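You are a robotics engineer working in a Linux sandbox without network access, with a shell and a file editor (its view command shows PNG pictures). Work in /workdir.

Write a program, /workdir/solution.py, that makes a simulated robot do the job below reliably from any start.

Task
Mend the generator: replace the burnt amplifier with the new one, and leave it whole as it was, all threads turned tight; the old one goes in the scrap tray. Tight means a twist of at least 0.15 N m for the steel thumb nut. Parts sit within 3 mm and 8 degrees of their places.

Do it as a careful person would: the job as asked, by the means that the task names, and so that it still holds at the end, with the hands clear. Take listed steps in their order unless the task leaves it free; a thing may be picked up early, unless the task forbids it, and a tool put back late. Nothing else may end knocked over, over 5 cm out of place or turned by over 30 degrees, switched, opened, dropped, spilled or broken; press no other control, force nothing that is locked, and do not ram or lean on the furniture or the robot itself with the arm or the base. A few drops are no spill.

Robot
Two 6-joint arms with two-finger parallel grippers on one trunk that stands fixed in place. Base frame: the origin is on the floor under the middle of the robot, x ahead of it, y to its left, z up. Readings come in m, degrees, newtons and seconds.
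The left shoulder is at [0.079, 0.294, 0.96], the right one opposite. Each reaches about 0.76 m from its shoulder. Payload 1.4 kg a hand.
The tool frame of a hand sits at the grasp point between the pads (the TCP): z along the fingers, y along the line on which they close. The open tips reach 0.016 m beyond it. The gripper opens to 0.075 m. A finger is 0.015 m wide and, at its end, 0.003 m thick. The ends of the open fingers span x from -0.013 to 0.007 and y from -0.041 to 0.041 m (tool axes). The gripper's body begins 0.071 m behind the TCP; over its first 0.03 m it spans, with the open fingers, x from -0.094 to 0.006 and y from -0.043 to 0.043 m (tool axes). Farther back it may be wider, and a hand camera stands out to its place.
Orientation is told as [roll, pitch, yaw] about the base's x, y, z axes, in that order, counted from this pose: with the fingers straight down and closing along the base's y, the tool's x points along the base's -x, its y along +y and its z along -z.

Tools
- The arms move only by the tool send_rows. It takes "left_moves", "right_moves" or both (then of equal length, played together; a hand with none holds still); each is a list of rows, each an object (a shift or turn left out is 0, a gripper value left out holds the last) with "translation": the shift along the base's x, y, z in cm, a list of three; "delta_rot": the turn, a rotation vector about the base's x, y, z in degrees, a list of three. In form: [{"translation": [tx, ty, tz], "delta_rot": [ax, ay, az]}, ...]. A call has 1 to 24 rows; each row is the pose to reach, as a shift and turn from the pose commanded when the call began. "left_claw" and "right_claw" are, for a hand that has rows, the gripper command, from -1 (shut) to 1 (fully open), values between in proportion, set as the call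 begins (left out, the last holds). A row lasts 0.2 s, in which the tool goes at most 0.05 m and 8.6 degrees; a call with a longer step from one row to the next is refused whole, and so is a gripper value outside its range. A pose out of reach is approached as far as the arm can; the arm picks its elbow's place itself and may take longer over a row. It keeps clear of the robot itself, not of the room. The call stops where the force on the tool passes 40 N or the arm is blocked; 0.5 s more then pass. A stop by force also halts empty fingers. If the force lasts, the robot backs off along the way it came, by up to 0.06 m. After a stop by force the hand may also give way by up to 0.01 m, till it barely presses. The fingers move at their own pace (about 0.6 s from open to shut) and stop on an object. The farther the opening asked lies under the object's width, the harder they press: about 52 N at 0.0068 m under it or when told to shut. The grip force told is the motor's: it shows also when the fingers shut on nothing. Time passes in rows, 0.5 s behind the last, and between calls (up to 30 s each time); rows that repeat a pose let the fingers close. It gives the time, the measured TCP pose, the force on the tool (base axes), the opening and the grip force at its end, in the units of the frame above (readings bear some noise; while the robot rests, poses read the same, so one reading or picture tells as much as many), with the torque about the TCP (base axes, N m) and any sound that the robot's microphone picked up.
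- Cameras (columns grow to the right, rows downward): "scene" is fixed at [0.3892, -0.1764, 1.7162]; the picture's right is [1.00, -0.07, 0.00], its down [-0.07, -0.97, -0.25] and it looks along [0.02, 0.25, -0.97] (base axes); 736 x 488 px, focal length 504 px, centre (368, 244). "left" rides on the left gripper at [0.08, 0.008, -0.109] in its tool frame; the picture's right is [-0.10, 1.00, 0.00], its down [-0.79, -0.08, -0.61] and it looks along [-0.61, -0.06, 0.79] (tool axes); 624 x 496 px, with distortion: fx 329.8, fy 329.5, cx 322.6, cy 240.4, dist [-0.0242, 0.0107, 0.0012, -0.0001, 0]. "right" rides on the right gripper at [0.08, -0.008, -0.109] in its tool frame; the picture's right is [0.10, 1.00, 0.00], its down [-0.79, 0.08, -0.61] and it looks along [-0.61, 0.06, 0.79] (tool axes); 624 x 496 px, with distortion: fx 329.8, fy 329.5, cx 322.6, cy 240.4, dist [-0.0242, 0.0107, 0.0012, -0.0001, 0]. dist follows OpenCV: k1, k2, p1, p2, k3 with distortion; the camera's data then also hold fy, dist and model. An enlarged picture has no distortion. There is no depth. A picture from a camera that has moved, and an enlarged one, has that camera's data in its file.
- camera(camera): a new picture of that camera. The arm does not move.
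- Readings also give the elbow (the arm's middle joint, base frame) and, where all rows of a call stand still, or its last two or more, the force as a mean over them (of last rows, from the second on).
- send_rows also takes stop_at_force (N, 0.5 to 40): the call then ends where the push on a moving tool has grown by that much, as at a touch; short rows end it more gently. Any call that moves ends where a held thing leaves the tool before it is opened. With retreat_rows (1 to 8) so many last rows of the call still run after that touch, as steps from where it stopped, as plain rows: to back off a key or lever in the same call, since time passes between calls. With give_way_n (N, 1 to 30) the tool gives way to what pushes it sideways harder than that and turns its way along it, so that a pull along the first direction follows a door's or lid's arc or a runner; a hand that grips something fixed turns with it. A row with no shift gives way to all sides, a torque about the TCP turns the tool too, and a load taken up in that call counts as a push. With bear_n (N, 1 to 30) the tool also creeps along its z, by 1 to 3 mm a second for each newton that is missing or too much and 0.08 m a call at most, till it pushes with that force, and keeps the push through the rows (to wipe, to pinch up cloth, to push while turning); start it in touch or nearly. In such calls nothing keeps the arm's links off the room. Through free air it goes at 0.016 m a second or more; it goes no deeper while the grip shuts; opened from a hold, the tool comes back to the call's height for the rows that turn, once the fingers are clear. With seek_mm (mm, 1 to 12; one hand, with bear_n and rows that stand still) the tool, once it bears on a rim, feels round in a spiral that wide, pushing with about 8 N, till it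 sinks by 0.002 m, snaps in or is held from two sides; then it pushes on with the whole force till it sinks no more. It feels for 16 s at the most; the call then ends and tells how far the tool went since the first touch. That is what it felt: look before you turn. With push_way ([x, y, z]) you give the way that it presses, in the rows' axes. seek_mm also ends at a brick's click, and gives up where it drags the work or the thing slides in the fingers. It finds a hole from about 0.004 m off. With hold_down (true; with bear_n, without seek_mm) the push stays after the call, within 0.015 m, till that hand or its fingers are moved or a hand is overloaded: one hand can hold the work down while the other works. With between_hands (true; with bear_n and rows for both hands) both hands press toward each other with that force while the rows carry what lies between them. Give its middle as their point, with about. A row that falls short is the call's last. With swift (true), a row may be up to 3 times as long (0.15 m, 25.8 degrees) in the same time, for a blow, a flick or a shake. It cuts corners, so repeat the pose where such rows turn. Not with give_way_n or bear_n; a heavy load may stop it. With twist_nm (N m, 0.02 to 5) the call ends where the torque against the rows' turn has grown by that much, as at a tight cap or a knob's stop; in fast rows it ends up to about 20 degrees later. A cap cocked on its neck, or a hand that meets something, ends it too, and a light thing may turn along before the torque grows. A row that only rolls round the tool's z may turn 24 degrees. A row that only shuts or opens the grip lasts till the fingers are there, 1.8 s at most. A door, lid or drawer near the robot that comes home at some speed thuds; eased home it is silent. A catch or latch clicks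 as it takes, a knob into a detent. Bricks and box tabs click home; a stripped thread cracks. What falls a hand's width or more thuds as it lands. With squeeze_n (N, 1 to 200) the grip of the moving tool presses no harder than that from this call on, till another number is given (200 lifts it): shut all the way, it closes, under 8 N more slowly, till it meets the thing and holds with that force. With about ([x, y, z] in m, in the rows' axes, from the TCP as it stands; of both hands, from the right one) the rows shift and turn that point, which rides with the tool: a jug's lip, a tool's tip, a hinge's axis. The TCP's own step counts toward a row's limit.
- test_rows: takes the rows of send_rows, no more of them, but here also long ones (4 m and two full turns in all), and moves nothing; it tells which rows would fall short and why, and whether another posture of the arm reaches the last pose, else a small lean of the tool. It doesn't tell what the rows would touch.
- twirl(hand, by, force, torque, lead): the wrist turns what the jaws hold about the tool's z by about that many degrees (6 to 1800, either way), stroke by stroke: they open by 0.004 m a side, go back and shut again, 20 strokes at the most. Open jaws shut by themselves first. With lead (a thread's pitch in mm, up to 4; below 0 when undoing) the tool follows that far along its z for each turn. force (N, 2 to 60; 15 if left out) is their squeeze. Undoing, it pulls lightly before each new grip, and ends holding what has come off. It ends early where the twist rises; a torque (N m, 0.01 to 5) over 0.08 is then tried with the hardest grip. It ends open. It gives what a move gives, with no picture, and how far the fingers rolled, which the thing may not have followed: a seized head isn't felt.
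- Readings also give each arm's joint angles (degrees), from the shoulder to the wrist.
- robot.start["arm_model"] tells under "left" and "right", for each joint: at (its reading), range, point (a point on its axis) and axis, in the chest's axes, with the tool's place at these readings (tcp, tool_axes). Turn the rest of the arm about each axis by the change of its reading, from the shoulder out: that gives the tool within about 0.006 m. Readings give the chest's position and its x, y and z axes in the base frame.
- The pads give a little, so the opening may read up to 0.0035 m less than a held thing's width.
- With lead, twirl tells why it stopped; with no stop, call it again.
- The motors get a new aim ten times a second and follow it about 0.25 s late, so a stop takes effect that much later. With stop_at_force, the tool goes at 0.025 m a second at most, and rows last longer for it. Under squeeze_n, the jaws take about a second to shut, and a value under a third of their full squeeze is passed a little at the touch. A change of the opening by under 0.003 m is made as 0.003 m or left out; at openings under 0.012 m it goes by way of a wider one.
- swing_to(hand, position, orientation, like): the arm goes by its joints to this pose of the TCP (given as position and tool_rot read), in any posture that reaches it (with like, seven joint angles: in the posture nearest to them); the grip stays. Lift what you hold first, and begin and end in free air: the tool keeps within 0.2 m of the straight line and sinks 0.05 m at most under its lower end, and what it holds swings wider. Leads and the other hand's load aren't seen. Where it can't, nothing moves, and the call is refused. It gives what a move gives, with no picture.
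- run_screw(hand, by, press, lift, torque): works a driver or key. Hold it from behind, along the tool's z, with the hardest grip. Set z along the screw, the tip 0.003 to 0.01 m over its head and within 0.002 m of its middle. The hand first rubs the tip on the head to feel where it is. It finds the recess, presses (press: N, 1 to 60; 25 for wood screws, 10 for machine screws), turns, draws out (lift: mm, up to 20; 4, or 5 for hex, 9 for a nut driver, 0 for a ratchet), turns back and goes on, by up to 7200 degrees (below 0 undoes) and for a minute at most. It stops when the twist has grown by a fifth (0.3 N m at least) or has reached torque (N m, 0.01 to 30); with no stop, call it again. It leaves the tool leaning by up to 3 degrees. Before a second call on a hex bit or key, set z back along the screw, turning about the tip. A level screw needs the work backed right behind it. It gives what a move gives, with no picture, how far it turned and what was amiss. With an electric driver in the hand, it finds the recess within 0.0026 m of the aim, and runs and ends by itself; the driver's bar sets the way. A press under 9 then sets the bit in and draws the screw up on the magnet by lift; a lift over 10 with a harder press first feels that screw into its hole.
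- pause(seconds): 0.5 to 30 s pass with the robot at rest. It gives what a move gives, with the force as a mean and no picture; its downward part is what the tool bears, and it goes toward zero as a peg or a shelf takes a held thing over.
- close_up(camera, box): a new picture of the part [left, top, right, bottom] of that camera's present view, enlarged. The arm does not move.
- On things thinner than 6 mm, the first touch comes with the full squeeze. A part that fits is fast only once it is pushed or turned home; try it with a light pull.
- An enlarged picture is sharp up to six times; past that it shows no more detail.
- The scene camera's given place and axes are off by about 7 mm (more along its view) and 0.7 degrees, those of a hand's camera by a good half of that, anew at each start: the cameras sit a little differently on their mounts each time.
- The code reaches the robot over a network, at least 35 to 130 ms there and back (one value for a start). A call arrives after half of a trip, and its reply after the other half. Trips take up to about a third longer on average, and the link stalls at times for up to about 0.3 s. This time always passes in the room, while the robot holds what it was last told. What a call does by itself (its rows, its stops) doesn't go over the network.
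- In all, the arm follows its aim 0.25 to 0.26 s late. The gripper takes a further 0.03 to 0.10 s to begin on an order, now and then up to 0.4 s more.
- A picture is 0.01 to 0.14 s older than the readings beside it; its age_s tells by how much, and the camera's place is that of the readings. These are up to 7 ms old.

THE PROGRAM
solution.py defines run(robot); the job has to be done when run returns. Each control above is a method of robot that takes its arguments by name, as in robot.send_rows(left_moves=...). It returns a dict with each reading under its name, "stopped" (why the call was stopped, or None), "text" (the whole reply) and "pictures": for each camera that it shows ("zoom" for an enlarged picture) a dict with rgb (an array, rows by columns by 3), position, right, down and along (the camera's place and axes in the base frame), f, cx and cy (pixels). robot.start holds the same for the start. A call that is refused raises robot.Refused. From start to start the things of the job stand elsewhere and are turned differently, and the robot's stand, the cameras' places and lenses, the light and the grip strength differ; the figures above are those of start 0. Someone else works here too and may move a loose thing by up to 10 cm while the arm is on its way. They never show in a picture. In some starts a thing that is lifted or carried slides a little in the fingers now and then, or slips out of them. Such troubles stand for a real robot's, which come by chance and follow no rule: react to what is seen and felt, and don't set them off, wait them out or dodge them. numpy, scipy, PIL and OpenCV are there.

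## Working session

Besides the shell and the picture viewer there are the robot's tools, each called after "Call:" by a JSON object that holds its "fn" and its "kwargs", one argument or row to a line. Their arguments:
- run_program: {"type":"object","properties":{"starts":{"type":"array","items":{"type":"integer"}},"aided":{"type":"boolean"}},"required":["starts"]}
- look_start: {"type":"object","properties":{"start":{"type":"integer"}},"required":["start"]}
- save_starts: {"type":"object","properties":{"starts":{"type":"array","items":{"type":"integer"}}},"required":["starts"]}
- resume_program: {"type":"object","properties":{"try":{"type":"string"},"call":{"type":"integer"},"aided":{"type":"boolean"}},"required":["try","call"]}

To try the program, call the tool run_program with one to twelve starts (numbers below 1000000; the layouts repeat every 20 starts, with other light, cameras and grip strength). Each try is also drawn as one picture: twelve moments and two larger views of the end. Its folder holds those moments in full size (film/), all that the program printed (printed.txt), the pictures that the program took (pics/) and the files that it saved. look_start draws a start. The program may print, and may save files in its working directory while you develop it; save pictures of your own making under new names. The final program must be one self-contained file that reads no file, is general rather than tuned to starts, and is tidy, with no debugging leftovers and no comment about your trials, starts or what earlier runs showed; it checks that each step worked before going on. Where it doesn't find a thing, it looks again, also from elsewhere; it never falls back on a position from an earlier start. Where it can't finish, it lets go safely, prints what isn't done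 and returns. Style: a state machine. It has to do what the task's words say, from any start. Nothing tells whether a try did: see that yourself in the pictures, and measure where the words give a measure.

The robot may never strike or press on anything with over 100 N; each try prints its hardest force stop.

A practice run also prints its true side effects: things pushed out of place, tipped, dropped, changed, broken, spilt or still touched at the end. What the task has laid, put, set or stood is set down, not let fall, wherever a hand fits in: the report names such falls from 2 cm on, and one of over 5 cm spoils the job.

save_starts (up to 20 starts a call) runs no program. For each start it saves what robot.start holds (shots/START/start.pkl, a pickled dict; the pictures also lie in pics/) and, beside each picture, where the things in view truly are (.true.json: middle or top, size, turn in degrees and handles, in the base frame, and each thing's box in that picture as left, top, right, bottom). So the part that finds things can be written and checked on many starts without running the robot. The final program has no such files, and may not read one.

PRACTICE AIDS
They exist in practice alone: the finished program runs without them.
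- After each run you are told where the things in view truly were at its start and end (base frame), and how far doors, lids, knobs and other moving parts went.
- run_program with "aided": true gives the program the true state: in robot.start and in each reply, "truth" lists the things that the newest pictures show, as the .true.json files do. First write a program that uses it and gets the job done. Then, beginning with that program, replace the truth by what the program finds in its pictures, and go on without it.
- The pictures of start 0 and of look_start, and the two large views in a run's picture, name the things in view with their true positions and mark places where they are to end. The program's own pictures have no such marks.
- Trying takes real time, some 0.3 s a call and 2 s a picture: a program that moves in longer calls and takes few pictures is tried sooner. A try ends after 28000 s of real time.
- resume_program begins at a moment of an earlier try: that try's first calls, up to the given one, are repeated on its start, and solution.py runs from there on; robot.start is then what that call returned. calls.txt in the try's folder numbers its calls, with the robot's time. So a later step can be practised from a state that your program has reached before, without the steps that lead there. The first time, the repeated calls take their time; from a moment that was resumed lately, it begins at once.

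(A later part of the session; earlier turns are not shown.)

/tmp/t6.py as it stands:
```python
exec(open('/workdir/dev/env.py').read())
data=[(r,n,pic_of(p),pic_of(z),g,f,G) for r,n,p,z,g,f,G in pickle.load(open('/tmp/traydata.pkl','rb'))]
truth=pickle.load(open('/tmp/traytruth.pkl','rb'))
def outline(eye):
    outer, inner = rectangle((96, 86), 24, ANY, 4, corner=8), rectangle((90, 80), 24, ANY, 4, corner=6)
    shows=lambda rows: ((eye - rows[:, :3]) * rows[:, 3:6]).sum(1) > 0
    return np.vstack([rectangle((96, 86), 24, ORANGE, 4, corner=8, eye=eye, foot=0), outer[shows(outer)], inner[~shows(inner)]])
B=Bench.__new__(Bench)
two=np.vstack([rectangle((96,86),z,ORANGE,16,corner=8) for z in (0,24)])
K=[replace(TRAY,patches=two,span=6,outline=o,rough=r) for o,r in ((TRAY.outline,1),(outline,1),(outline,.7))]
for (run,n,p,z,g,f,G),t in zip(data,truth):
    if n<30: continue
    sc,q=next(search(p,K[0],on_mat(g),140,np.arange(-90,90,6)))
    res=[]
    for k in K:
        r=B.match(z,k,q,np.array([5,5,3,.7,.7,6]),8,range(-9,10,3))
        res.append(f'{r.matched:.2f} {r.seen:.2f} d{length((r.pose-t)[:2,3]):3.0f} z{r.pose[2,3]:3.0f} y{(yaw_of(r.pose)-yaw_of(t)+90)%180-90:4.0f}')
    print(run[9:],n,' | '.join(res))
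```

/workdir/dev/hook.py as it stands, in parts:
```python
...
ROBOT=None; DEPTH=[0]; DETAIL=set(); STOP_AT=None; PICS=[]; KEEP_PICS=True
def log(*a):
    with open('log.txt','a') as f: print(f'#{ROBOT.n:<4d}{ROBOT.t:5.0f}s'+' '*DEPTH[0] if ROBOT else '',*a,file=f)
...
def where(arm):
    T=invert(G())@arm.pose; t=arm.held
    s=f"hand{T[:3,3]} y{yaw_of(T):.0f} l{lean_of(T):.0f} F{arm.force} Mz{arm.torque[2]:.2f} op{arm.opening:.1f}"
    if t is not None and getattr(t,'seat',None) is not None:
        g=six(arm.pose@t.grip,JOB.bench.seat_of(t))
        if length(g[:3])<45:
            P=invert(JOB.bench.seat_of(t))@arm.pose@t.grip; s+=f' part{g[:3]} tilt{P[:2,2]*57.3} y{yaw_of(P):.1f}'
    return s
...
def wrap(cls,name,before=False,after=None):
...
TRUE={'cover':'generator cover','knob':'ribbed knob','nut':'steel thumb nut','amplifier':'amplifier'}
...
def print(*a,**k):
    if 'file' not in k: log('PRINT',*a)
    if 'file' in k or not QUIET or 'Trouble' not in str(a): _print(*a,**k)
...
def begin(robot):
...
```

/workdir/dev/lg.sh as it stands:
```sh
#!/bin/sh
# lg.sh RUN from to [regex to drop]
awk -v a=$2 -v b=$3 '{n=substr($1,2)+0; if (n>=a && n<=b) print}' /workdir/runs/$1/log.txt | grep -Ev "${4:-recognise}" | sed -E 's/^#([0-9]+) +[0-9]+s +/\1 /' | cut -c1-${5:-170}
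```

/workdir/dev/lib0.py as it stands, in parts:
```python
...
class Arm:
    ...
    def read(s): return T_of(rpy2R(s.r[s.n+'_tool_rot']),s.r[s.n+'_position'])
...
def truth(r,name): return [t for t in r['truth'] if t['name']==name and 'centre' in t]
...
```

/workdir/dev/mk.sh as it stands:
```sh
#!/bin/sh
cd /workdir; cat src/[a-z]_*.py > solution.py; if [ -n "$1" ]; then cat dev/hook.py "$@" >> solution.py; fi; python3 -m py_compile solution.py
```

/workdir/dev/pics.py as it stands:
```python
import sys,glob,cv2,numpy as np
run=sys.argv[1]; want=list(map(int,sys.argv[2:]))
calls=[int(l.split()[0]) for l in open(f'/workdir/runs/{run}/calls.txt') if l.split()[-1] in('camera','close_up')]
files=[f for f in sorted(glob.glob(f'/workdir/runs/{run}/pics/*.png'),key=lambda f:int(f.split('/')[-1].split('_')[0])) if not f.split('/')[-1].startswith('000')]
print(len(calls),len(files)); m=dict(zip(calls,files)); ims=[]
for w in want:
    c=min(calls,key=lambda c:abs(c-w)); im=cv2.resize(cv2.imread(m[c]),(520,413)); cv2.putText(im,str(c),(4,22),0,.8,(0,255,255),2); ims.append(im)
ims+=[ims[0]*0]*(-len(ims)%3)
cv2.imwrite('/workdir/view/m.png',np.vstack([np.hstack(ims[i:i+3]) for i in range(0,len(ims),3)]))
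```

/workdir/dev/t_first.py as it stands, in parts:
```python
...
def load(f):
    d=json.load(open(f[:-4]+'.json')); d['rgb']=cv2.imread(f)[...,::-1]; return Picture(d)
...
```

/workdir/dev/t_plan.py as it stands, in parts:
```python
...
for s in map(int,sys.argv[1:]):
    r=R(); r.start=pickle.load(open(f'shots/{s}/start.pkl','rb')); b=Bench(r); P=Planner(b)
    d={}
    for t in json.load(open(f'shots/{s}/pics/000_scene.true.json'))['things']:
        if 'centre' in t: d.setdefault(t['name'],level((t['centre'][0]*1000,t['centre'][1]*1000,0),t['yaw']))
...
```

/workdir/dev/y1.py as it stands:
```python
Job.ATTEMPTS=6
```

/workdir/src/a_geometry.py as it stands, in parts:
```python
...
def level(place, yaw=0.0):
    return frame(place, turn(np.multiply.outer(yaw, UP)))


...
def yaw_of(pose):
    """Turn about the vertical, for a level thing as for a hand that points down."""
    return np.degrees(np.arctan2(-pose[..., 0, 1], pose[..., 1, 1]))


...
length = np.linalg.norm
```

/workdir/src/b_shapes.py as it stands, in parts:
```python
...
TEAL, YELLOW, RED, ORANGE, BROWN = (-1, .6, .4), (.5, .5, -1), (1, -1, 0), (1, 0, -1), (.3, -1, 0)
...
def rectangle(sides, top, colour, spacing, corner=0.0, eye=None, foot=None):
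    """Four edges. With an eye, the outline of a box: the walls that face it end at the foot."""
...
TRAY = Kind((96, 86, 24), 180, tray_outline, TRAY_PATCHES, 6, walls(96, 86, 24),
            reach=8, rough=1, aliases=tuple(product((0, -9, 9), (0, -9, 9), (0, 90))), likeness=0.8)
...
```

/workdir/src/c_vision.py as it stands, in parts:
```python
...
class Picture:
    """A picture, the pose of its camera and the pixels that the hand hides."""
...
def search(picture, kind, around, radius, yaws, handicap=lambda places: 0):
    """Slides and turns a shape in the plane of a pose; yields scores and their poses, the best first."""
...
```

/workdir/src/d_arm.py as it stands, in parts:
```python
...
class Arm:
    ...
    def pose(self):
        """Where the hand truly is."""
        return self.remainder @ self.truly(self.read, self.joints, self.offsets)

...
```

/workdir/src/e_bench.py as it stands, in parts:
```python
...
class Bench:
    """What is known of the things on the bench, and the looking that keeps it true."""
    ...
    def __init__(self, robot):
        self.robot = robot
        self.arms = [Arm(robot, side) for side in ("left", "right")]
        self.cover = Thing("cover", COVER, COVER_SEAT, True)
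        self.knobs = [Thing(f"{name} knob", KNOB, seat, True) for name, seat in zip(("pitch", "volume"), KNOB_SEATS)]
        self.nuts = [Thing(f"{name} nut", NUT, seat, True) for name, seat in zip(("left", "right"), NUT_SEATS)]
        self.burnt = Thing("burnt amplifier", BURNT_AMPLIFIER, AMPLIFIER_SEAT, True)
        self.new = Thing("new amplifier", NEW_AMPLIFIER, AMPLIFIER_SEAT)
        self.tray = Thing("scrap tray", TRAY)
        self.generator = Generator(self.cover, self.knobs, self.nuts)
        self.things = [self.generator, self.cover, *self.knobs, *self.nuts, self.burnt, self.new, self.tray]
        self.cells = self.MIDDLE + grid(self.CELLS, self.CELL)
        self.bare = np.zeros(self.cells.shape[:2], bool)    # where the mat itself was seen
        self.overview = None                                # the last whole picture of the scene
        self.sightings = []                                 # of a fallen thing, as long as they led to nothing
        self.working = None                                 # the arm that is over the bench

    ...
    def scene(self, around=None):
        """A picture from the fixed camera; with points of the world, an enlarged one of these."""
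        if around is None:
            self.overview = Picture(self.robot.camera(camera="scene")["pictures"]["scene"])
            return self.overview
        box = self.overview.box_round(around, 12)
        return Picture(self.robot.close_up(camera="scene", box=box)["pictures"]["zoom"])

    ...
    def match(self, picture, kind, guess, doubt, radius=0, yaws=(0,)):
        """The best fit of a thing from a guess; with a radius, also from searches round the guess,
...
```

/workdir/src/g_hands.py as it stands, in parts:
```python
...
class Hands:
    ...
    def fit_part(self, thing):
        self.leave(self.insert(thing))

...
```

```bash
cd /workdir && cat > /tmp/t7.py <<'E'
exec(open('/workdir/dev/env.py').read())
import json
old=replace(TRAY,patches=rectangle((96, 86), 12, ORANGE, 12, corner=8),span=10)
B=Bench.__new__(Bench)
for s in range(20):
    st=pickle.load(open(f'shots/{s}/start.pkl','rb')); p=Picture(st['pictures']['scene'])
    t=[x for x in json.load(open(f'shots/{s}/pics/000_scene.true.json'))['things'] if x['name']=='scrap tray']
    if not t: print(s,'hidden'); continue
    c=np.array(t[0]['top'])*1000; res=[]
    for k in (old,TRAY):
        t0=time.process_time(); out=list(islice(search(p,k,level(Bench.MIDDLE),400,np.arange(-90,90,6)),3))
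        res.append(' '.join(f'{sc:.2f}/{length(q[:2,3]-c[:2]):3.0f}' for sc,q in out)+f' {time.process_time()-t0:.1f}s')
    r=B.match(p,TRAY,out[0][1],2*np.array([5,5,3,.7,.7,6]),8,range(-9,10,3))
    print(s,' | '.join(res),f'{r.matched:.2f} {r.seen:.2f} {length(r.pose[:2,3]-c[:2]):3.0f} {(yaw_of(r.pose)-t[0]["yaw"]+90)%180-90:.0f}')
E
python3 /tmp/t7.py; sed -i 's/(90, 80), 24/(W,W-10), 24/; s/^K=.*/K=[replace(TRAY,outline=partial(outline,W=w)) for w in (90,89,88)]/; s/def outline(eye)/def outline(eye,W)/' /tmp/t6.py; python3 /tmp/t6.py | awk '{a+=$3;b+=$12;c+=$21} $3<0.98||$12<0.98||$21<0.98 {print} END{print a,b,c,NR}'
```

```text
0 0.98/ 17 0.51/336 0.48/630 0.1s | 0.89/ 14 0.36/288 0.35/335 0.2s 0.93 1.00  14 -0
1 0.98/  6 0.49/365 0.48/279 0.1s | 0.72/  8 0.34/272 0.32/364 0.3s 0.89 1.00  12 -0
2 0.98/  9 0.46/293 0.45/306 0.1s | 0.72/ 13 0.37/301 0.32/283 0.3s 0.92 1.00   9 0
3 0.99/  7 0.48/287 0.44/291 0.1s | 0.94/  9 0.39/285 0.35/524 0.2s 0.86 1.00   8 0
4 0.97/ 12 0.54/171 0.44/231 0.1s | 0.82/  6 0.37/ 51 0.34/175 0.3s 0.93 1.00  13 -1
5 0.87/ 23 0.47/ 39 0.46/318 0.1s | 0.67/ 24 0.44/ 32 0.36/318 0.3s 0.98 1.00  22 -0
6 0.51/203 0.47/397 0.46/416 0.1s | 0.34/378 0.32/ 67 0.31/  3 0.3s 0.34 1.00 385 -85
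7 0.98/  5 0.42/340 0.40/304 0.1s | 0.95/  6 0.35/236 0.32/296 0.3s 0.86 1.00   7 0
8 0.97/ 18 0.54/382 0.48/317 0.1s | 0.91/ 14 0.46/374 0.37/312 0.3s 0.86 1.00  12 -0
9 0.63/658 0.48/ 81 0.45/244 0.1s | 0.45/656 0.38/ 80 0.34/134 0.3s 0.30 1.00 654 -23
10 0.98/  6 0.45/264 0.42/332 0.1s | 0.96/  6 0.33/441 0.32/328 0.3s 0.86 1.00   8 -0
11 0.98/ 14 0.54/392 0.41/275 0.1s | 0.84/ 18 0.51/396 0.38/ 27 0.3s 0.88 1.00  11 1
12 0.97/  3 0.48/244 0.43/214 0.1s | 0.91/  8 0.39/247 0.34/ 38 0.3s 1.00 1.00   7 1
13 0.99/  9 0.48/300 0.45/377 0.1s | 0.94/  9 0.37/272 0.34/302 0.3s 0.85 1.00   9 -0
14 0.92/  8 0.58/378 0.47/ 86 0.1s | 0.71/  4 0.51/ 47 0.37/363 0.3s 0.92 1.00   6 0
15 0.99/  1 0.57/642 0.53/255 0.1s | 0.88/  2 0.38/277 0.37/335 0.3s 0.88 1.00   5 1
16 0.98/ 11 0.51/313 0.50/243 0.1s | 0.83/  7 0.46/310 0.37/643 0.3s 0.86 1.00   7 0
17 0.98/ 15 0.50/ 72 0.45/465 0.1s | 0.69/ 16 0.37/456 0.32/ 69 0.3s 0.99 1.00  13 -0
18 0.99/  1 0.54/433 0.48/259 0.1s | 0.84/  5 0.44/435 0.42/264 0.3s 0.86 1.00   2 0
19 0.98/ 21 0.47/648 0.45/365 0.1s | 0.84/ 21 0.32/340 0.31/288 0.3s 0.90 1.00  21 0
100 190 1.00 1.00 d  0 z -1 y  -0 | 1.00 1.00 d  1 z  0 y   0 | 0.95 1.00 d  0 z -0 y   0
100 214 1.00 1.00 d  0 z -1 y  -0 | 1.00 1.00 d  1 z  0 y   0 | 0.97 1.00 d  0 z -0 y   0
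100 253 0.99 1.00 d  0 z -1 y  -0 | 0.99 1.00 d  1 z -0 y   0 | 0.97 1.00 d  0 z -0 y   0
100 296 0.99 1.00 d  0 z -1 y  -0 | 0.99 1.00 d  1 z -0 y   0 | 0.97 1.00 d  0 z -0 y   0
100 321 1.00 1.00 d  0 z  0 y  -0 | 1.00 1.00 d  1 z  1 y   0 | 0.97 1.00 d  0 z  1 y   0
92 174 1.00 1.00 d  0 z -1 y  -0 | 1.00 1.00 d  1 z  0 y   0 | 0.93 1.00 d  0 z -0 y   0
92 208 1.00 1.00 d  0 z -0 y  -0 | 1.00 1.00 d  0 z  1 y   0 | 0.95 1.00 d  0 z  0 y   0
94 171 1.00 1.00 d  0 z  2 y   0 | 1.00 1.00 d  1 z  2 y   0 | 0.95 1.00 d  1 z  2 y   0
94 186 1.00 1.00 d  0 z  2 y   0 | 1.00 1.00 d  1 z  3 y   0 | 0.95 1.00 d  0 z  2 y   0
97 176 1.00 1.00 d  0 z -1 y   0 | 1.00 1.00 d  0 z -1 y   0 | 0.90 1.00 d  0 z -1 y   0
97 195 1.00 1.00 d  0 z -1 y  -0 | 1.00 1.00 d  0 z -1 y   0 | 0.90 1.00 d  0 z -1 y   0
102 182 0.91 1.00 d  0 z  1 y  -0 | 0.90 1.00 d  0 z  1 y  -0 | 0.90 1.00 d  0 z  1 y  -0
106 33 0.99 1.00 d  1 z -0 y  -0 | 0.99 1.00 d  1 z  0 y  -0 | 0.97 1.00 d  1 z  0 y   0
106 217 0.91 1.00 d  0 z -1 y  -0 | 0.91 1.00 d  0 z -0 y  -0 | 0.91 1.00 d  1 z -0 y   0
106 234 0.91 1.00 d  0 z -3 y  -0 | 0.91 1.00 d  0 z -2 y  -0 | 0.91 1.00 d  1 z -2 y  -0
107 185 0.91 1.00 d  1 z  2 y   0 | 0.94 1.00 d  1 z  2 y   0 | 1.00 1.00 d  1 z  2 y   0
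42.56 42.59 42.07 43
```

```bash
cd /workdir && rm -rf old/src_046 && cp -r src old/src_046 && dev/mk.sh dev/y1.py
```

```text
(no output)
```

Call:
{"fn": "run_program", "kwargs": {
  "starts": [105,112,113,114,115,116,117,118,119,120,121,122]
}}

```text
start 105: the program ran to its end; ended at 1295 s after 599 calls; force stops 0; side effects: none; picture: runs/047_start105/film.png
truly, at the start (base frame, m): generator cover middle [0.407, 0.018, 0.79], turned -45.0 degrees; amplifier middle [0.464, -0.147, 0.756], turned -36.0 degrees; steel thumb nut middle [0.385, 0.078, 0.792], turned -45.0 degrees; steel thumb nut middle [0.467, -0.004, 0.792], turned -45.0 degrees; ribbed knob middle [0.366, 0.019, 0.794], turned -45.0 degrees; ribbed knob middle [0.408, -0.023, 0.794], turned -45.0 degrees; scrap tray top [0.615, -0.134, 0.75], turned 135.0 degrees; generator case middle [0.407, 0.018, 0.771], turned -45.0 degrees; repair work board middle [0.421, 0.032, 0.747], turned -45.0 degrees; scrap tray middle [0.615, -0.134, 0.758], turned -45.0 degrees; generator leaflet middle [0.619, 0.282, 0.873], turned -41.0 degrees; folded club t-shirt middle [0.232, 0.496, 0.771], turned -44.0 degrees; folded club t-shirt middle [0.235, 0.506, 0.75], turned -46.0 degrees
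truly, at the end (base frame, m): generator cover middle [0.415, 0.029, 0.79], turned -44.0 degrees; steel thumb nut middle [0.392, 0.089, 0.792], turned -15.0 degrees; steel thumb nut middle [0.476, 0.009, 0.792], turned -154.0 degrees; ribbed knob middle [0.373, 0.03, 0.794], turned -44.0 degrees; ribbed knob middle [0.417, -0.012, 0.794], turned -44.0 degrees; burnt amplifier middle [0.606, -0.136, 0.76], turned -166.0 degrees; scrap tray top [0.615, -0.134, 0.75], turned 135.0 degrees; folded club t-shirt middle [0.232, 0.496, 0.771], turned -44.0 degrees; folded club t-shirt middle [0.235, 0.506, 0.75], turned -46.0 degrees
Trouble in 'put the cover on': the cover does not go in.
Trouble in 'turn the nuts on tight': the left nut has been moved.
The generator is mended.

start 112: the program ran to its end; ended at 1075 s after 507 calls; force stops 0; side effects: none; picture: runs/047_start112/film.png
truly, at the start (base frame, m): generator cover middle [0.407, 0.088, 0.79], turned -45.0 degrees; amplifier middle [0.547, 0.011, 0.756], turned -57.0 degrees; steel thumb nut middle [0.385, 0.149, 0.792], turned -45.0 degrees; steel thumb nut middle [0.467, 0.067, 0.792], turned -45.0 degrees; ribbed knob middle [0.366, 0.09, 0.794], turned -45.0 degrees; ribbed knob middle [0.408, 0.047, 0.794], turned -45.0 degrees; scrap tray top [0.566, -0.117, 0.75], turned 25.0 degrees; generator case middle [0.407, 0.088, 0.771], turned -45.0 degrees; repair work board middle [0.421, 0.103, 0.747], turned -45.0 degrees; generator leaflet middle [0.619, 0.343, 0.873], turned -51.0 degrees; folded club t-shirt middle [0.232, 0.567, 0.771], turned -44.0 degrees; scrap tray middle [0.566, -0.117, 0.758], turned -155.0 degrees; folded club t-shirt middle [0.235, 0.576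, 0.75], turned -46.0 degrees
truly, at the end (base frame, m): generator cover middle [0.407, 0.089, 0.79], turned -45.0 degrees; steel thumb nut middle [0.386, 0.15, 0.792], turned 12.0 degrees; steel thumb nut middle [0.468, 0.068, 0.792], turned -61.0 degrees; ribbed knob middle [0.366, 0.091, 0.794], turned -45.0 degrees; ribbed knob middle [0.409, 0.048, 0.794], turned -46.0 degrees; burnt amplifier middle [0.565, -0.122, 0.76], turned 85.0 degrees; scrap tray top [0.566, -0.117, 0.75], turned 25.0 degrees; folded club t-shirt middle [0.232, 0.567, 0.771], turned -44.0 degrees; folded club t-shirt middle [0.235, 0.576, 0.75], turned -46.0 degrees; generator leaflet middle [0.619, 0.343, 0.873], turned -51.0 degrees
The generator is mended.

start 113: the program ran to its end; ended at 1169 s after 556 calls; force stops 0; side effects: none; picture: runs/047_start113/film.png
truly, at the start (base frame, m): generator cover middle [0.442, 0.124, 0.79], turned -45.0 degrees; amplifier middle [0.313, 0.11, 0.756], turned 93.0 degrees; steel thumb nut middle [0.421, 0.185, 0.792], turned -45.0 degrees; steel thumb nut middle [0.503, 0.103, 0.792], turned -45.0 degrees; ribbed knob middle [0.401, 0.125, 0.794], turned -45.0 degrees; ribbed knob middle [0.443, 0.083, 0.794], turned -45.0 degrees; scrap tray top [0.651, -0.028, 0.75], turned 135.0 degrees; generator case middle [0.442, 0.124, 0.771], turned -45.0 degrees; repair work board middle [0.456, 0.138, 0.747], turned -45.0 degrees; generator leaflet middle [0.659, 0.345, 0.873], turned -41.0 degrees; folded club t-shirt middle [0.267, 0.602, 0.771], turned -44.0 degrees; folded club t-shirt middle [0.27, 0.612, 0.75], turned -46.0 degrees; scrap tray middle [0.651, -0.028, 0.758], turned -45.0 degrees
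truly, at the end (base frame, m): generator cover middle [0.441, 0.126, 0.79], turned -46.0 degrees; steel thumb nut middle [0.421, 0.187, 0.792], turned -38.0 degrees; steel thumb nut middle [0.502, 0.104, 0.792], turned 18.0 degrees; ribbed knob middle [0.4, 0.127, 0.794], turned -46.0 degrees; ribbed knob middle [0.442, 0.085, 0.794], turned -46.0 degrees; burnt amplifier middle [0.633, -0.013, 0.76], turned -46.0 degrees; scrap tray top [0.649, -0.027, 0.75], turned 135.0 degrees; folded club t-shirt middle [0.267, 0.602, 0.771], turned -44.0 degrees; folded club t-shirt middle [0.27, 0.612, 0.75], turned -46.0 degrees
The generator is mended.

start 114: the program ran to its end; ended at 953 s after 470 calls; force stops 0; side effects: none; picture: runs/047_start114/film.png
truly, at the start (base frame, m): generator cover middle [0.301, 0.124, 0.79], turned -45.0 degrees; amplifier middle [0.43, -0.061, 0.756], turned 115.0 degrees; steel thumb nut middle [0.279, 0.185, 0.792], turned -45.0 degrees; steel thumb nut middle [0.361, 0.103, 0.792], turned -45.0 degrees; ribbed knob middle [0.26, 0.125, 0.794], turned -45.0 degrees; ribbed knob middle [0.302, 0.083, 0.794], turned -45.0 degrees; scrap tray top [0.472, 0.087, 0.75], turned 61.0 degrees; generator case middle [0.301, 0.124, 0.771], turned -45.0 degrees; repair work board middle [0.315, 0.138, 0.747], turned -45.0 degrees; generator leaflet middle [0.553, 0.35, 0.873], turned -56.0 degrees; scrap tray middle [0.472, 0.087, 0.758], turned -119.0 degrees; folded club t-shirt middle [0.125, 0.602, 0.771], turned -44.0 degrees; folded club t-shirt middle [0.128, 0.612, 0.75], turned -46.0 degrees
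truly, at the end (base frame, m): generator cover middle [0.299, 0.124, 0.79], turned -48.0 degrees; steel thumb nut middle [0.28, 0.186, 0.792], turned -68.0 degrees; steel thumb nut middle [0.358, 0.1, 0.792], turned -39.0 degrees; ribbed knob middle [0.257, 0.128, 0.794], turned -48.0 degrees; ribbed knob middle [0.298, 0.083, 0.794], turned -50.0 degrees; burnt amplifier middle [0.471, 0.09, 0.76], turned 61.0 degrees; scrap tray top [0.472, 0.087, 0.75], turned 62.0 degrees; folded club t-shirt middle [0.125, 0.602, 0.771], turned -44.0 degrees; folded club t-shirt middle [0.128, 0.612, 0.75], turned -46.0 degrees; generator leaflet middle [0.553, 0.35, 0.873], turned -56.0 degrees; generator case middle [0.298, 0.124, 0.771], turned -48.0 degrees; repair work board middle [0.315, 0.138, 0.747], turned -45.0 degrees
The generator is mended.

start 115: the program ran to its end; ended at 1146 s after 541 calls; force stops 0; side effects: none; picture: runs/047_start115/film.png
truly, at the start (base frame, m): generator cover middle [0.407, 0.088, 0.79], turned -45.0 degrees; amplifier middle [0.543, 0.113, 0.756], turned 109.0 degrees; steel thumb nut middle [0.385, 0.149, 0.792], turned -45.0 degrees; steel thumb nut middle [0.467, 0.067, 0.792], turned -45.0 degrees; ribbed knob middle [0.366, 0.09, 0.794], turned -45.0 degrees; ribbed knob middle [0.408, 0.047, 0.794], turned -45.0 degrees; scrap tray top [0.615, -0.064, 0.75], turned 135.0 degrees; generator case middle [0.407, 0.088, 0.771], turned -45.0 degrees; repair work board middle [0.421, 0.103, 0.747], turned -45.0 degrees; scrap tray middle [0.615, -0.064, 0.758], turned -45.0 degrees; generator leaflet middle [0.652, 0.261, 0.873], turned -46.0 degrees
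truly, at the end (base frame, m): generator cover middle [0.415, 0.09, 0.79], turned -44.0 degrees; steel thumb nut middle [0.392, 0.15, 0.792], turned 11.0 degrees; steel thumb nut middle [0.475, 0.069, 0.792], turned -3.0 degrees; ribbed knob middle [0.373, 0.091, 0.794], turned -46.0 degrees; ribbed knob middle [0.416, 0.049, 0.794], turned -37.0 degrees; burnt amplifier middle [0.603, -0.074, 0.76], turned -165.0 degrees; scrap tray top [0.615, -0.064, 0.75], turned 135.0 degrees; folded club t-shirt middle [0.232, 0.567, 0.771], turned -44.0 degrees; folded club t-shirt middle [0.235, 0.576, 0.75], turned -46.0 degrees
Trouble in 'push the knobs on': the volume knob has been moved.
The generator is mended.

start 116: the program ran to its end; ended at 1171 s after 557 calls; force stops 0; side effects: none; picture: runs/047_start116/film.png
truly, at the start (base frame, m): generator cover middle [0.477, 0.018, 0.79], turned -45.0 degrees; amplifier middle [0.431, 0.157, 0.756], turned -30.0 degrees; steel thumb nut middle [0.456, 0.078, 0.792], turned -45.0 degrees; steel thumb nut middle [0.538, -0.004, 0.792], turned -45.0 degrees; ribbed knob middle [0.436, 0.019, 0.794], turned -45.0 degrees; ribbed knob middle [0.479, -0.023, 0.794], turned -45.0 degrees; scrap tray top [0.635, -0.041, 0.75], turned -4.0 degrees; generator case middle [0.477, 0.018, 0.771], turned -45.0 degrees; repair work board middle [0.491, 0.032, 0.747], turned -45.0 degrees; generator leaflet middle [0.668, 0.26, 0.873], turned -44.0 degrees; folded club t-shirt middle [0.302, 0.496, 0.771], turned -44.0 degrees; folded club t-shirt middle [0.305, 0.506, 0.75], turned -46.0 degrees; scrap tray middle [0.635, -0.041, 0.758], turned 176.0 degrees
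truly, at the end (base frame, m): generator cover middle [0.485, 0.024, 0.79], turned -44.0 degrees; steel thumb nut middle [0.463, 0.085, 0.792], turned 163.0 degrees; steel thumb nut middle [0.546, 0.004, 0.792], turned -129.0 degrees; ribbed knob middle [0.444, 0.025, 0.794], turned -43.0 degrees; ribbed knob middle [0.487, -0.017, 0.794], turned -44.0 degrees; burnt amplifier middle [0.628, -0.03, 0.76], turned -33.0 degrees; scrap tray top [0.635, -0.041, 0.75], turned -4.0 degrees; folded club t-shirt middle [0.302, 0.496, 0.771], turned -44.0 degrees; folded club t-shirt middle [0.305, 0.506, 0.75], turned -46.0 degrees
Trouble in 'bring the generator within reach': the left arm stopped: stopped in row 9 (left hand): the held thing left the tool; the commanded pose is now the measured one.
The generator is mended.

start 117: the program ran to its end; ended at 930 s after 459 calls; force stops 0; side effects: none; picture: runs/047_start117/film.png
truly, at the start (base frame, m): generator cover middle [0.301, 0.124, 0.79], turned -45.0 degrees; amplifier middle [0.351, 0.216, 0.756], turned -50.0 degrees; steel thumb nut middle [0.279, 0.185, 0.792], turned -45.0 degrees; steel thumb nut middle [0.361, 0.103, 0.792], turned -45.0 degrees; ribbed knob middle [0.26, 0.125, 0.794], turned -45.0 degrees; ribbed knob middle [0.302, 0.083, 0.794], turned -45.0 degrees; scrap tray top [0.337, -0.087, 0.75], turned 119.0 degrees; scrap tray middle [0.337, -0.087, 0.758], turned -61.0 degrees; generator case middle [0.301, 0.124, 0.771], turned -45.0 degrees; repair work board middle [0.315, 0.138, 0.747], turned -45.0 degrees; generator leaflet middle [0.483, 0.409, 0.873], turned -50.0 degrees; folded club t-shirt middle [0.125, 0.602, 0.771], turned -44.0 degrees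; folded club t-shirt middle [0.128, 0.612, 0.75], turned -46.0 degrees
truly, at the end (base frame, m): generator cover middle [0.301, 0.125, 0.79], turned -44.0 degrees; steel thumb nut middle [0.28, 0.185, 0.792], turned -153.0 degrees; steel thumb nut middle [0.362, 0.103, 0.792], turned 82.0 degrees; ribbed knob middle [0.26, 0.126, 0.794], turned -45.0 degrees; ribbed knob middle [0.302, 0.084, 0.794], turned -45.0 degrees; burnt amplifier middle [0.338, -0.088, 0.76], turned -30.0 degrees; scrap tray top [0.337, -0.087, 0.75], turned 119.0 degrees; folded club t-shirt middle [0.125, 0.602, 0.771], turned -44.0 degrees; folded club t-shirt middle [0.128, 0.612, 0.75], turned -46.0 degrees; generator leaflet middle [0.483, 0.409, 0.873], turned -50.0 degrees; generator case middle [0.301, 0.125, 0.771], turned -45.0 degrees; repair work board middle [0.315, 0.138, 0.747], turned -45.0 degrees; scrap tray middle [0.337, -0.087, 0.758], turned -61.0 degrees
Trouble in 'plug in the new amplifier': the new amplifier has been moved.
The generator is mended.

start 118: the program ran to its end; ended at 1161 s after 567 calls; force stops 0; side effects: none; picture: runs/047_start118/film.png
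truly, at the start (base frame, m): generator cover middle [0.407, 0.088, 0.79], turned -45.0 degrees; amplifier middle [0.506, 0.14, 0.756], turned -153.0 degrees; steel thumb nut middle [0.385, 0.149, 0.792], turned -45.0 degrees; steel thumb nut middle [0.467, 0.067, 0.792], turned -45.0 degrees; ribbed knob middle [0.366, 0.09, 0.794], turned -45.0 degrees; ribbed knob middle [0.408, 0.047, 0.794], turned -45.0 degrees; scrap tray top [0.615, -0.064, 0.75], turned 135.0 degrees; generator case middle [0.407, 0.088, 0.771], turned -45.0 degrees; repair work board middle [0.421, 0.103, 0.747], turned -45.0 degrees; generator leaflet middle [0.661, 0.303, 0.873], turned -48.0 degrees; folded club t-shirt middle [0.232, 0.567, 0.771], turned -44.0 degrees; folded club t-shirt middle [0.235, 0.576, 0.75], turned -46.0 degrees; scrap tray middle [0.615, -0.064, 0.758], turned -45.0 degrees
truly, at the end (base frame, m): generator cover middle [0.407, 0.088, 0.79], turned -45.0 degrees; steel thumb nut middle [0.386, 0.15, 0.792], turned 7.0 degrees; steel thumb nut middle [0.468, 0.067, 0.792], turned 150.0 degrees; ribbed knob middle [0.366, 0.09, 0.794], turned -46.0 degrees; ribbed knob middle [0.409, 0.048, 0.794], turned -45.0 degrees; burnt amplifier middle [0.602, -0.068, 0.76], turned -165.0 degrees; scrap tray top [0.615, -0.064, 0.75], turned 135.0 degrees; folded club t-shirt middle [0.232, 0.567, 0.771], turned -44.0 degrees; folded club t-shirt middle [0.235, 0.576, 0.75], turned -46.0 degrees
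Trouble in 'turn the nuts on tight': the right nut has been moved.
The generator is mended.

start 119: the program ran to its end; ended at 1170 s after 558 calls; force stops 0; side effects: none; picture: runs/047_start119/film.png
truly, at the start (base frame, m): generator cover middle [0.407, 0.088, 0.79], turned -45.0 degrees; amplifier middle [0.266, 0.081, 0.756], turned 150.0 degrees; steel thumb nut middle [0.385, 0.149, 0.792], turned -45.0 degrees; steel thumb nut middle [0.467, 0.067, 0.792], turned -45.0 degrees; ribbed knob middle [0.366, 0.09, 0.794], turned -45.0 degrees; ribbed knob middle [0.408, 0.047, 0.794], turned -45.0 degrees; scrap tray top [0.615, -0.064, 0.75], turned 135.0 degrees; generator case middle [0.407, 0.088, 0.771], turned -45.0 degrees; repair work board middle [0.421, 0.103, 0.747], turned -45.0 degrees; generator leaflet middle [0.626, 0.329, 0.873], turned -54.0 degrees; folded club t-shirt middle [0.232, 0.567, 0.771], turned -44.0 degrees; scrap tray middle [0.615, -0.064, 0.758], turned -45.0 degrees; folded club t-shirt middle [0.235, 0.576, 0.75], turned -46.0 degrees
truly, at the end (base frame, m): generator cover middle [0.413, 0.096, 0.79], turned -45.0 degrees; steel thumb nut middle [0.393, 0.156, 0.792], turned -3.0 degrees; steel thumb nut middle [0.474, 0.074, 0.792], turned -70.0 degrees; ribbed knob middle [0.373, 0.097, 0.794], turned -46.0 degrees; ribbed knob middle [0.415, 0.054, 0.794], turned -46.0 degrees; burnt amplifier middle [0.604, -0.066, 0.76], turned -162.0 degrees; scrap tray top [0.615, -0.064, 0.75], turned 135.0 degrees; folded club t-shirt middle [0.232, 0.567, 0.771], turned -44.0 degrees; folded club t-shirt middle [0.235, 0.576, 0.75], turned -46.0 degrees
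The generator is mended.

start 120: the program ran to its end; ended at 1120 s after 539 calls; force stops 0; side effects: none; picture: runs/047_start120/film.png
truly, at the start (base frame, m): generator cover middle [0.407, 0.088, 0.79], turned -45.0 degrees; amplifier middle [0.575, 0.026, 0.756], turned -145.0 degrees; steel thumb nut middle [0.385, 0.149, 0.792], turned -45.0 degrees; steel thumb nut middle [0.467, 0.067, 0.792], turned -45.0 degrees; ribbed knob middle [0.366, 0.09, 0.794], turned -45.0 degrees; ribbed knob middle [0.408, 0.047, 0.794], turned -45.0 degrees; scrap tray top [0.557, -0.109, 0.75], turned -154.0 degrees; generator case middle [0.407, 0.088, 0.771], turned -45.0 degrees; repair work board middle [0.421, 0.103, 0.747], turned -45.0 degrees; generator leaflet middle [0.643, 0.302, 0.873], turned -52.0 degrees; scrap tray middle [0.557, -0.109, 0.758], turned 26.0 degrees; folded club t-shirt middle [0.232, 0.567, 0.771], turned -44.0 degrees; folded club t-shirt middle [0.235, 0.576, 0.75], turned -46.0 degrees
truly, at the end (base frame, m): generator cover middle [0.414, 0.092, 0.79], turned -45.0 degrees; steel thumb nut middle [0.393, 0.153, 0.792], turned 81.0 degrees; steel thumb nut middle [0.475, 0.071, 0.792], turned -58.0 degrees; ribbed knob middle [0.373, 0.094, 0.794], turned -45.0 degrees; ribbed knob middle [0.415, 0.051, 0.794], turned -47.0 degrees; burnt amplifier middle [0.544, -0.112, 0.76], turned 116.0 degrees; scrap tray top [0.557, -0.109, 0.75], turned -154.0 degrees; folded club t-shirt middle [0.232, 0.567, 0.771], turned -44.0 degrees; folded club t-shirt middle [0.235, 0.576, 0.75], turned -46.0 degrees
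The generator is mended.

start 121: the program ran to its end; ended at 993 s after 496 calls; force stops 0; side effects: none; picture: runs/047_start121/film.png
truly, at the start (base frame, m): generator cover middle [0.371, 0.124, 0.79], turned -45.0 degrees; amplifier middle [0.327, 0.243, 0.756], turned -16.0 degrees; steel thumb nut middle [0.35, 0.185, 0.792], turned -45.0 degrees; steel thumb nut middle [0.432, 0.103, 0.792], turned -45.0 degrees; ribbed knob middle [0.33, 0.125, 0.794], turned -45.0 degrees; ribbed knob middle [0.373, 0.083, 0.794], turned -45.0 degrees; scrap tray top [0.54, 0.059, 0.75], turned -150.0 degrees; generator case middle [0.371, 0.124, 0.771], turned -45.0 degrees; repair work board middle [0.385, 0.138, 0.747], turned -45.0 degrees; generator leaflet middle [0.53, 0.404, 0.873], turned -40.0 degrees; scrap tray middle [0.54, 0.059, 0.758], turned 30.0 degrees; folded club t-shirt middle [0.196, 0.602, 0.771], turned -44.0 degrees
truly, at the end (base frame, m): generator cover middle [0.372, 0.125, 0.79], turned -46.0 degrees; steel thumb nut middle [0.351, 0.185, 0.792], turned 2.0 degrees; steel thumb nut middle [0.433, 0.103, 0.792], turned -142.0 degrees; ribbed knob middle [0.331, 0.126, 0.794], turned -46.0 degrees; ribbed knob middle [0.373, 0.083, 0.794], turned -46.0 degrees; burnt amplifier middle [0.537, 0.061, 0.76], turned -29.0 degrees; scrap tray top [0.54, 0.059, 0.75], turned -150.0 degrees; folded club t-shirt middle [0.196, 0.602, 0.771], turned -44.0 degrees; folded club t-shirt middle [0.199, 0.612, 0.75], turned -46.0 degrees; generator leaflet middle [0.53, 0.404, 0.873], turned -40.0 degrees; generator case middle [0.372, 0.124, 0.771], turned -45.0 degrees; repair work board middle [0.385, 0.138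, 0.747], turned -45.0 degrees
The generator is mended.

start 122: the program ran to its end; ended at 994 s after 467 calls; force stops 0; side effects: none; picture: runs/047_start122/film.png
truly, at the start (base frame, m): generator cover middle [0.336, 0.088, 0.79], turned -45.0 degrees; amplifier middle [0.431, -0.111, 0.756], turned 12.0 degrees; steel thumb nut middle [0.315, 0.149, 0.792], turned -45.0 degrees; steel thumb nut middle [0.397, 0.067, 0.792], turned -45.0 degrees; ribbed knob middle [0.295, 0.09, 0.794], turned -45.0 degrees; ribbed knob middle [0.337, 0.047, 0.794], turned -45.0 degrees; scrap tray top [0.488, 0.024, 0.75], turned 19.0 degrees; generator case middle [0.336, 0.088, 0.771], turned -45.0 degrees; repair work board middle [0.35, 0.103, 0.747], turned -45.0 degrees; generator leaflet middle [0.487, 0.379, 0.873], turned -43.0 degrees; scrap tray middle [0.488, 0.024, 0.758], turned -161.0 degrees; folded club t-shirt middle [0.161, 0.567, 0.771], turned -44.0 degrees; folded club t-shirt middle [0.164, 0.576, 0.75], turned -46.0 degrees
truly, at the end (base frame, m): generator cover middle [0.337, 0.089, 0.79], turned -45.0 degrees; steel thumb nut middle [0.316, 0.15, 0.792], turned 31.0 degrees; steel thumb nut middle [0.398, 0.068, 0.792], turned 99.0 degrees; ribbed knob middle [0.296, 0.091, 0.794], turned -44.0 degrees; ribbed knob middle [0.338, 0.048, 0.794], turned -44.0 degrees; burnt amplifier middle [0.49, 0.025, 0.76], turned 79.0 degrees; scrap tray top [0.488, 0.024, 0.75], turned 19.0 degrees; folded club t-shirt middle [0.161, 0.567, 0.771], turned -44.0 degrees; folded club t-shirt middle [0.164, 0.576, 0.75], turned -46.0 degrees; generator leaflet middle [0.487, 0.379, 0.873], turned -43.0 degrees; generator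 case middle [0.337, 0.089, 0.771], turned -45.0 degrees; repair work board middle [0.35, 0.103, 0.747], turned -45.0 degrees
The generator is mended.
```

```bash
cd /workdir; grep -n "=====\|PRINT" runs/047_start105/log.txt | cut -c1-120; dev/lg.sh 047_start105 250 400 recognise 200
```

```text
1:#0       0s ===== SURVEY
12:#28     50s ===== DRAW_NEAR
17:#40     82s ===== PULL_KNOBS
34:#70    141s ===== UNDO_NUTS
41:#123   278s ===== unscrew right nut
52:#193   456s ===== LIFT_COVER
62:#209   487s ===== SCRAP_AMPLIFIER
77:#235   540s ===== FIT_AMPLIFIER
94:#266   597s ===== FIT_COVER
115:#344   777s PRINT Trouble in 'put the cover on': the cover does not go in.
116:#344   777s ===== FIT_COVER
120:#351   788s ===== fit_part cover
135:#372   826s ===== TIGHTEN_NUTS
144:#377   833s PRINT Trouble in 'turn the nuts on tight': the left nut has been moved.
145:#377   833s ===== TIGHTEN_NUTS
160:#400   869s ===== screw_down left nut
172:#455  1002s ===== fit_part right nut
187:#481  1041s ===== screw_down right nut
198:#535  1173s ===== FIT_KNOBS
215:#557  1208s ===== fit_part volume knob
231:#584  1254s ===== PUT_BACK
236:#599  1295s PRINT The generator is mended.
237:#599  1295s ===== END
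260 trial 0 land [-0.4 -1.4] rest [ 0.4 -0.1  5.5]
261 !! heard: snap
262 push_home: True [ 0.1 -0.3  1.4]
265 sight r surprise [ 0.4 -0.4 -2.5  0.2  0.1 -0.1] 
266 offset_of: new amplifier [ 0.2 -0.4  0.4 -0.3 -0.2 -0.1] m=1.00 s=1.00 true 
266 ===== FIT_COVER
266 fit_part cover
266 insert cover
266 taking: left yaw15 lean0
271 generator moved [ 0.7 -5.9 -0.5]
271 take cover .
271 taking: left yaw15 lean0
271 inspect L cover
274 measure: cover True m=1.00 s=0.94 G[ 24.2 122.3  -0.4   0.    0.2  -0.8] d[-1.6 -2.4 -0.4]
274 taking: left yaw15 lean0
276 measure: cover True m=0.98 s=0.74 G[ 23.8 121.8  -0.4   0.3   0.1  -0.8] d[-0.6 -0.   0. ]
278 measure: cover True m=0.97 s=0.66 G[ 23.9 122.1  -0.3   0.1   0.   -0.8] d[0.3 0.1 0.1]
279 shut_on: hand[ 25.  134.8  22.5] y14 l0 F[ 0.1 -0.5  0.5] Mz-0.05 op47.1
281 regard: True m=0.82 s=0.63 grip[  4.4 -11.7  23.1] tilt[-0.6 -0.7] moved[ 0.4  0.7 -0.1  0.9  0.2  0.2]
289 regard: True m=0.83 s=0.63 grip[  4.6 -11.9  23.1] tilt[-0.8 -1.1] moved[-0.2 -0.  -0.   0.5 -0.  -0.1]
297 regard: True m=0.84 s=0.63 grip[  4.6 -11.9  23.2] tilt[-1.  -1.1] moved[-0.  -0.  -0.1  0.1  0.2 -0. ]
305 regard: True m=0.86 s=0.64 grip[  4.8 -12.   23.2] tilt[-1.2 -1.5] moved[-0.2 -0.  -0.   0.4 -0.  -0.1]
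313 regard: True m=0.87 s=0.63 grip[  4.9 -12.   23.2] tilt[-1.5 -1.4] moved[-0.   0.   0.   0.1  0.3 -0. ]
321 regard: True m=0.84 s=0.65 grip[  4.9 -12.   23.2] tilt[-1.7 -1.4] moved[-0.   0.  -0.   0.1  0.2 -0.1]
329 regard: True m=0.85 s=0.65 grip[  5.  -11.9  23.1] tilt[-2.1 -1.3] moved[-0.1  0.1  0.1  0.1  0.4 -0.1]
337 regard: True m=0.85 s=0.65 grip[  5.1 -12.   23.2] tilt[-2.4 -1.6] moved[-0.1 -0.  -0.   0.4  0.1 -0.1]
344 PRINT Trouble in 'put the cover on': the cover does not go in.
344 ===== FIT_COVER
346 lay L G[ 23 121   0]y-0l0
348 regard: True m=0.86 s=0.65 grip[  5.2 -12.   23. ] tilt[-2.5 -1.3] moved[-0.   0.   0.2 -0.2  0.2 -0.1]
351 free cover fallen False fitted False G[ 23 122   0]y-0l0
351 ===== fit_part cover
351 fit_part cover
351 insert cover
351 taking: left yaw15 lean0
353 take cover .
353 taking: left yaw15 lean0
353 inspect L cover
356 measure: cover True m=1.00 s=0.93 G[ 23.  122.2   0.   -0.    0.2  -0.1] d[-4.3  0.2  0. ]
356 taking: left yaw15 lean0
358 measure: cover True m=1.00 s=0.73 G[ 22.7 121.8  -0.1   0.2   0.2  -0. ] d[-0.5 -0.  -0.2]
360 measure: cover True m=0.96 s=0.66 G[ 22.7 121.3  -0.2   0.2   0.1  -0.1] d[-0.4 -0.4 -0. ]
361 shut_on: hand[ 23.2 134.3  23.7] y15 l0 F[ 1.7 -0.5 -0.1] Mz0.01 op47.1
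363 regard: True m=0.85 s=0.65 grip[  3.4 -11.5  24.2] tilt[-0.6 -0.7] moved[ 0.2  1.1 -0.3  0.9  0.2  0. ]
368 push_home: True [ 1.1 -0.2  0.5]
372 offset_of: cover [-0.  -0.  -0.   0.1 -0.2  0. ] m=0.95 s=0.75 true 
372 ===== TIGHTEN_NUTS
372 fit_part left nut
372 insert left nut
372 take left nut .
372 taking: left yaw-15 lean0
372 inspect L left nut
375 measure: left nut True m=0.98 s=1.00 G[-157.9   46.8   -0.2   -0.     0.1   29.3] d[-0.1 -0.1 -0.2]
375 taking: left yaw-15 lean0
377 measure: left nut False m=0.03 s=1.00 G[-151.8   47.5    5.2    0.     0.    29.3] d[ 4.8 -3.8  5.4]
377 PRINT Trouble in 'turn the nuts on tight': the left nut has been moved.
377 ===== TIGHTEN_NUTS
377 fit_part left nut
377 insert left nut
377 take left nut .
377 taking: left yaw45 lean0
377 inspect L left nut
380 measure: left nut True m=1.00 s=1.00 G[-195.5   90.9   -0.3    0.1    0.    29.3] d[ 0.4 -1.4 -0.3]
380 taking: left yaw15 lean0
382 measure: left nut True m=0.89 s=1.00 G[-196.6   91.2   -1.1    0.1    0.    29.3] d[-0.5  1.  -0.7]
385 measure: left nut True m=0.81 s=1.00 G[-196.6   90.9   -1.3    0.1    0.    29.3] d[-0.2 -0.2 -0.3]
386 shut_on: hand[-196.4   90.6   18.9] y44 l0 F[0.  0.1 0. ] Mz-0.01 op23.7
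389 regard: True m=0.66 s=0.76 grip[-0.1 -0.1 20. ] tilt[ 0.  -0.4] moved[-0.1 -0.   0.2  0.4 -0.2 -0. ]
394 trial 0 land [-1.3 -0. ] rest [-0.4  0.6  5.2]
396 push_home: True [-0.5  1.4  5.2]
400 offset_of: left nut [-0.   0.1 -0.   0.  -0.1  0. ] m=0.98 s=1.00 true 
400 ===== screw_down left nut
400 screw_down left nut
```

```bash
cd /workdir && dev/lg.sh 047_start105 0 250 'recognise|taking|measure|stroke|regard' 150 | grep -i "sight\|moved\|====" ; sed -n '264,292p;350,372p' runs/047_start105/calls.txt | tr '\n' ';' ; python3 dev/pics.py 047_start105 271 281 289 353 363 371
```

```text
0 ===== SURVEY
5 sight r surprise [  5.7 -14.   -2.2  -3.8   0.7   1.5] 
7 sight r surprise [ 1.7  0.1 -0.6  0.1  0.1 -0. ] 
9 sight r surprise [-1.7  1.7 -0.3 -0.  -0.4  0.3] 
12 sight l surprise [-2.3 -1.5 -0.4 -1.   0.9  6.7] 
14 sight l surprise [ 0.9 -1.7 -0.6  0.5 -0.1 -0.2] 
16 sight l surprise [-1.7  2.2 -0.1  0.1 -0.1  0.4] 
28 ===== DRAW_NEAR
40 generator moved [-0.6 -0.2  0.2]
40 ===== PULL_KNOBS
70 ===== UNDO_NUTS
123 ===== unscrew right nut
193 ===== LIFT_COVER
209 ===== SCRAP_AMPLIFIER
216 generator moved [-0.   6.   1.2]
235 ===== FIT_AMPLIFIER
264 596.8 s send_rows;265 596.9 s camera;266 597.0 s close_up;267 602.8 s send_rows;268 604.8 s send_rows;269 610.3 s send_rows;270 611.5 s send_rows;271 611.6 s camera;272 614.1 s send_rows;273 614.2 s camera;274 614.4 s close_up;275 618.0 s send_rows;276 618.1 s close_up;277 622.0 s send_rows;278 622.1 s close_up;279 623.7 s send_rows;280 628.6 s send_rows;281 628.7 s close_up;282 631.5 s send_rows;283 634.0 s send_rows;284 636.5 s send_rows;285 638.9 s send_rows;286 640.9 s send_rows;287 643.8 s send_rows;288 647.3 s send_rows;289 647.4 s close_up;290 650.3 s send_rows;291 652.7 s send_rows;292 655.2 s send_rows;350 786.5 s send_rows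;351 787.9 s send_rows;352 792.6 s send_rows;353 792.7 s camera;354 795.4 s send_rows;355 795.5 s camera;356 795.8 s close_up;357 799.3 s send_rows;358 799.4 s close_up;359 803.5 s send_rows;360 803.6 s close_up;361 805.2 s send_rows;362 810.3 s send_rows;363 810.4 s close_up;364 813.3 s send_rows;365 815.3 s send_rows;366 818.0 s send_rows;367 820.8 s send_rows;368 823.3 s send_rows;369 824.1 s send_rows;370 825.5 s send_rows;371 825.7 s camera;372 825.8 s close_up;181 181
```

View /workdir/view/m.png

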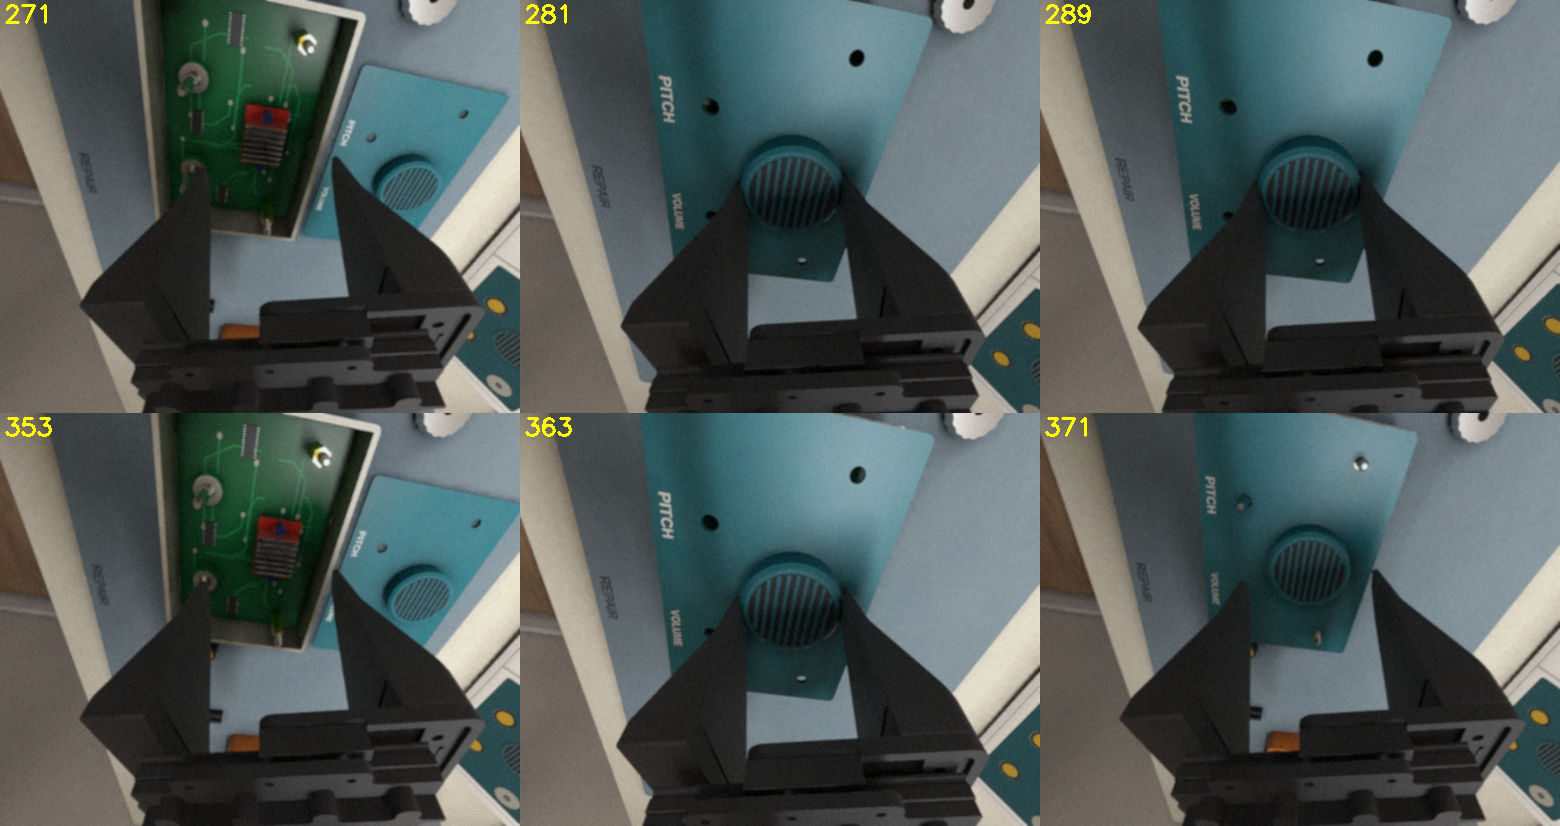

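```bash
cd /workdir && cat > dev/x1.py <<'E'
RESUME='047_start105/ck_266.pkl'
def run(robot):
    J=begin(robot); b=J.bench
    def after(s,r,*a,**k):
        if s.held is b.cover and any(f.name=='insert' for f in traceback.extract_stack()) and not any(f.name=='take' for f in traceback.extract_stack()):
            w=where(s).split('Mz')
            if any(f.name=='line_up' for f in traceback.extract_stack()): return 'LU '+w[1][10:]
            ROBOT.camera(camera='scene'); ROBOT.n-=0
            c=ROBOT.truth.get('generator case'); 
            return w[0].split('F')[1]+w[1][10:]+f" TRUE {[ (t['centre'],t['yaw'],t['tilt']) for n in ('generator case','generator cover') for t in ROBOT.truth.get(n,[])]}"
    wrap(Arm,'send',after=after)
    J.hands.TRIALS=J.hands.TRIALS[:5]
    try: J.hands.fit_part(b.cover)
    except Trouble as t: log(t)
E
dev/mk.sh dev/x1.py
```

```text
(no output)
```

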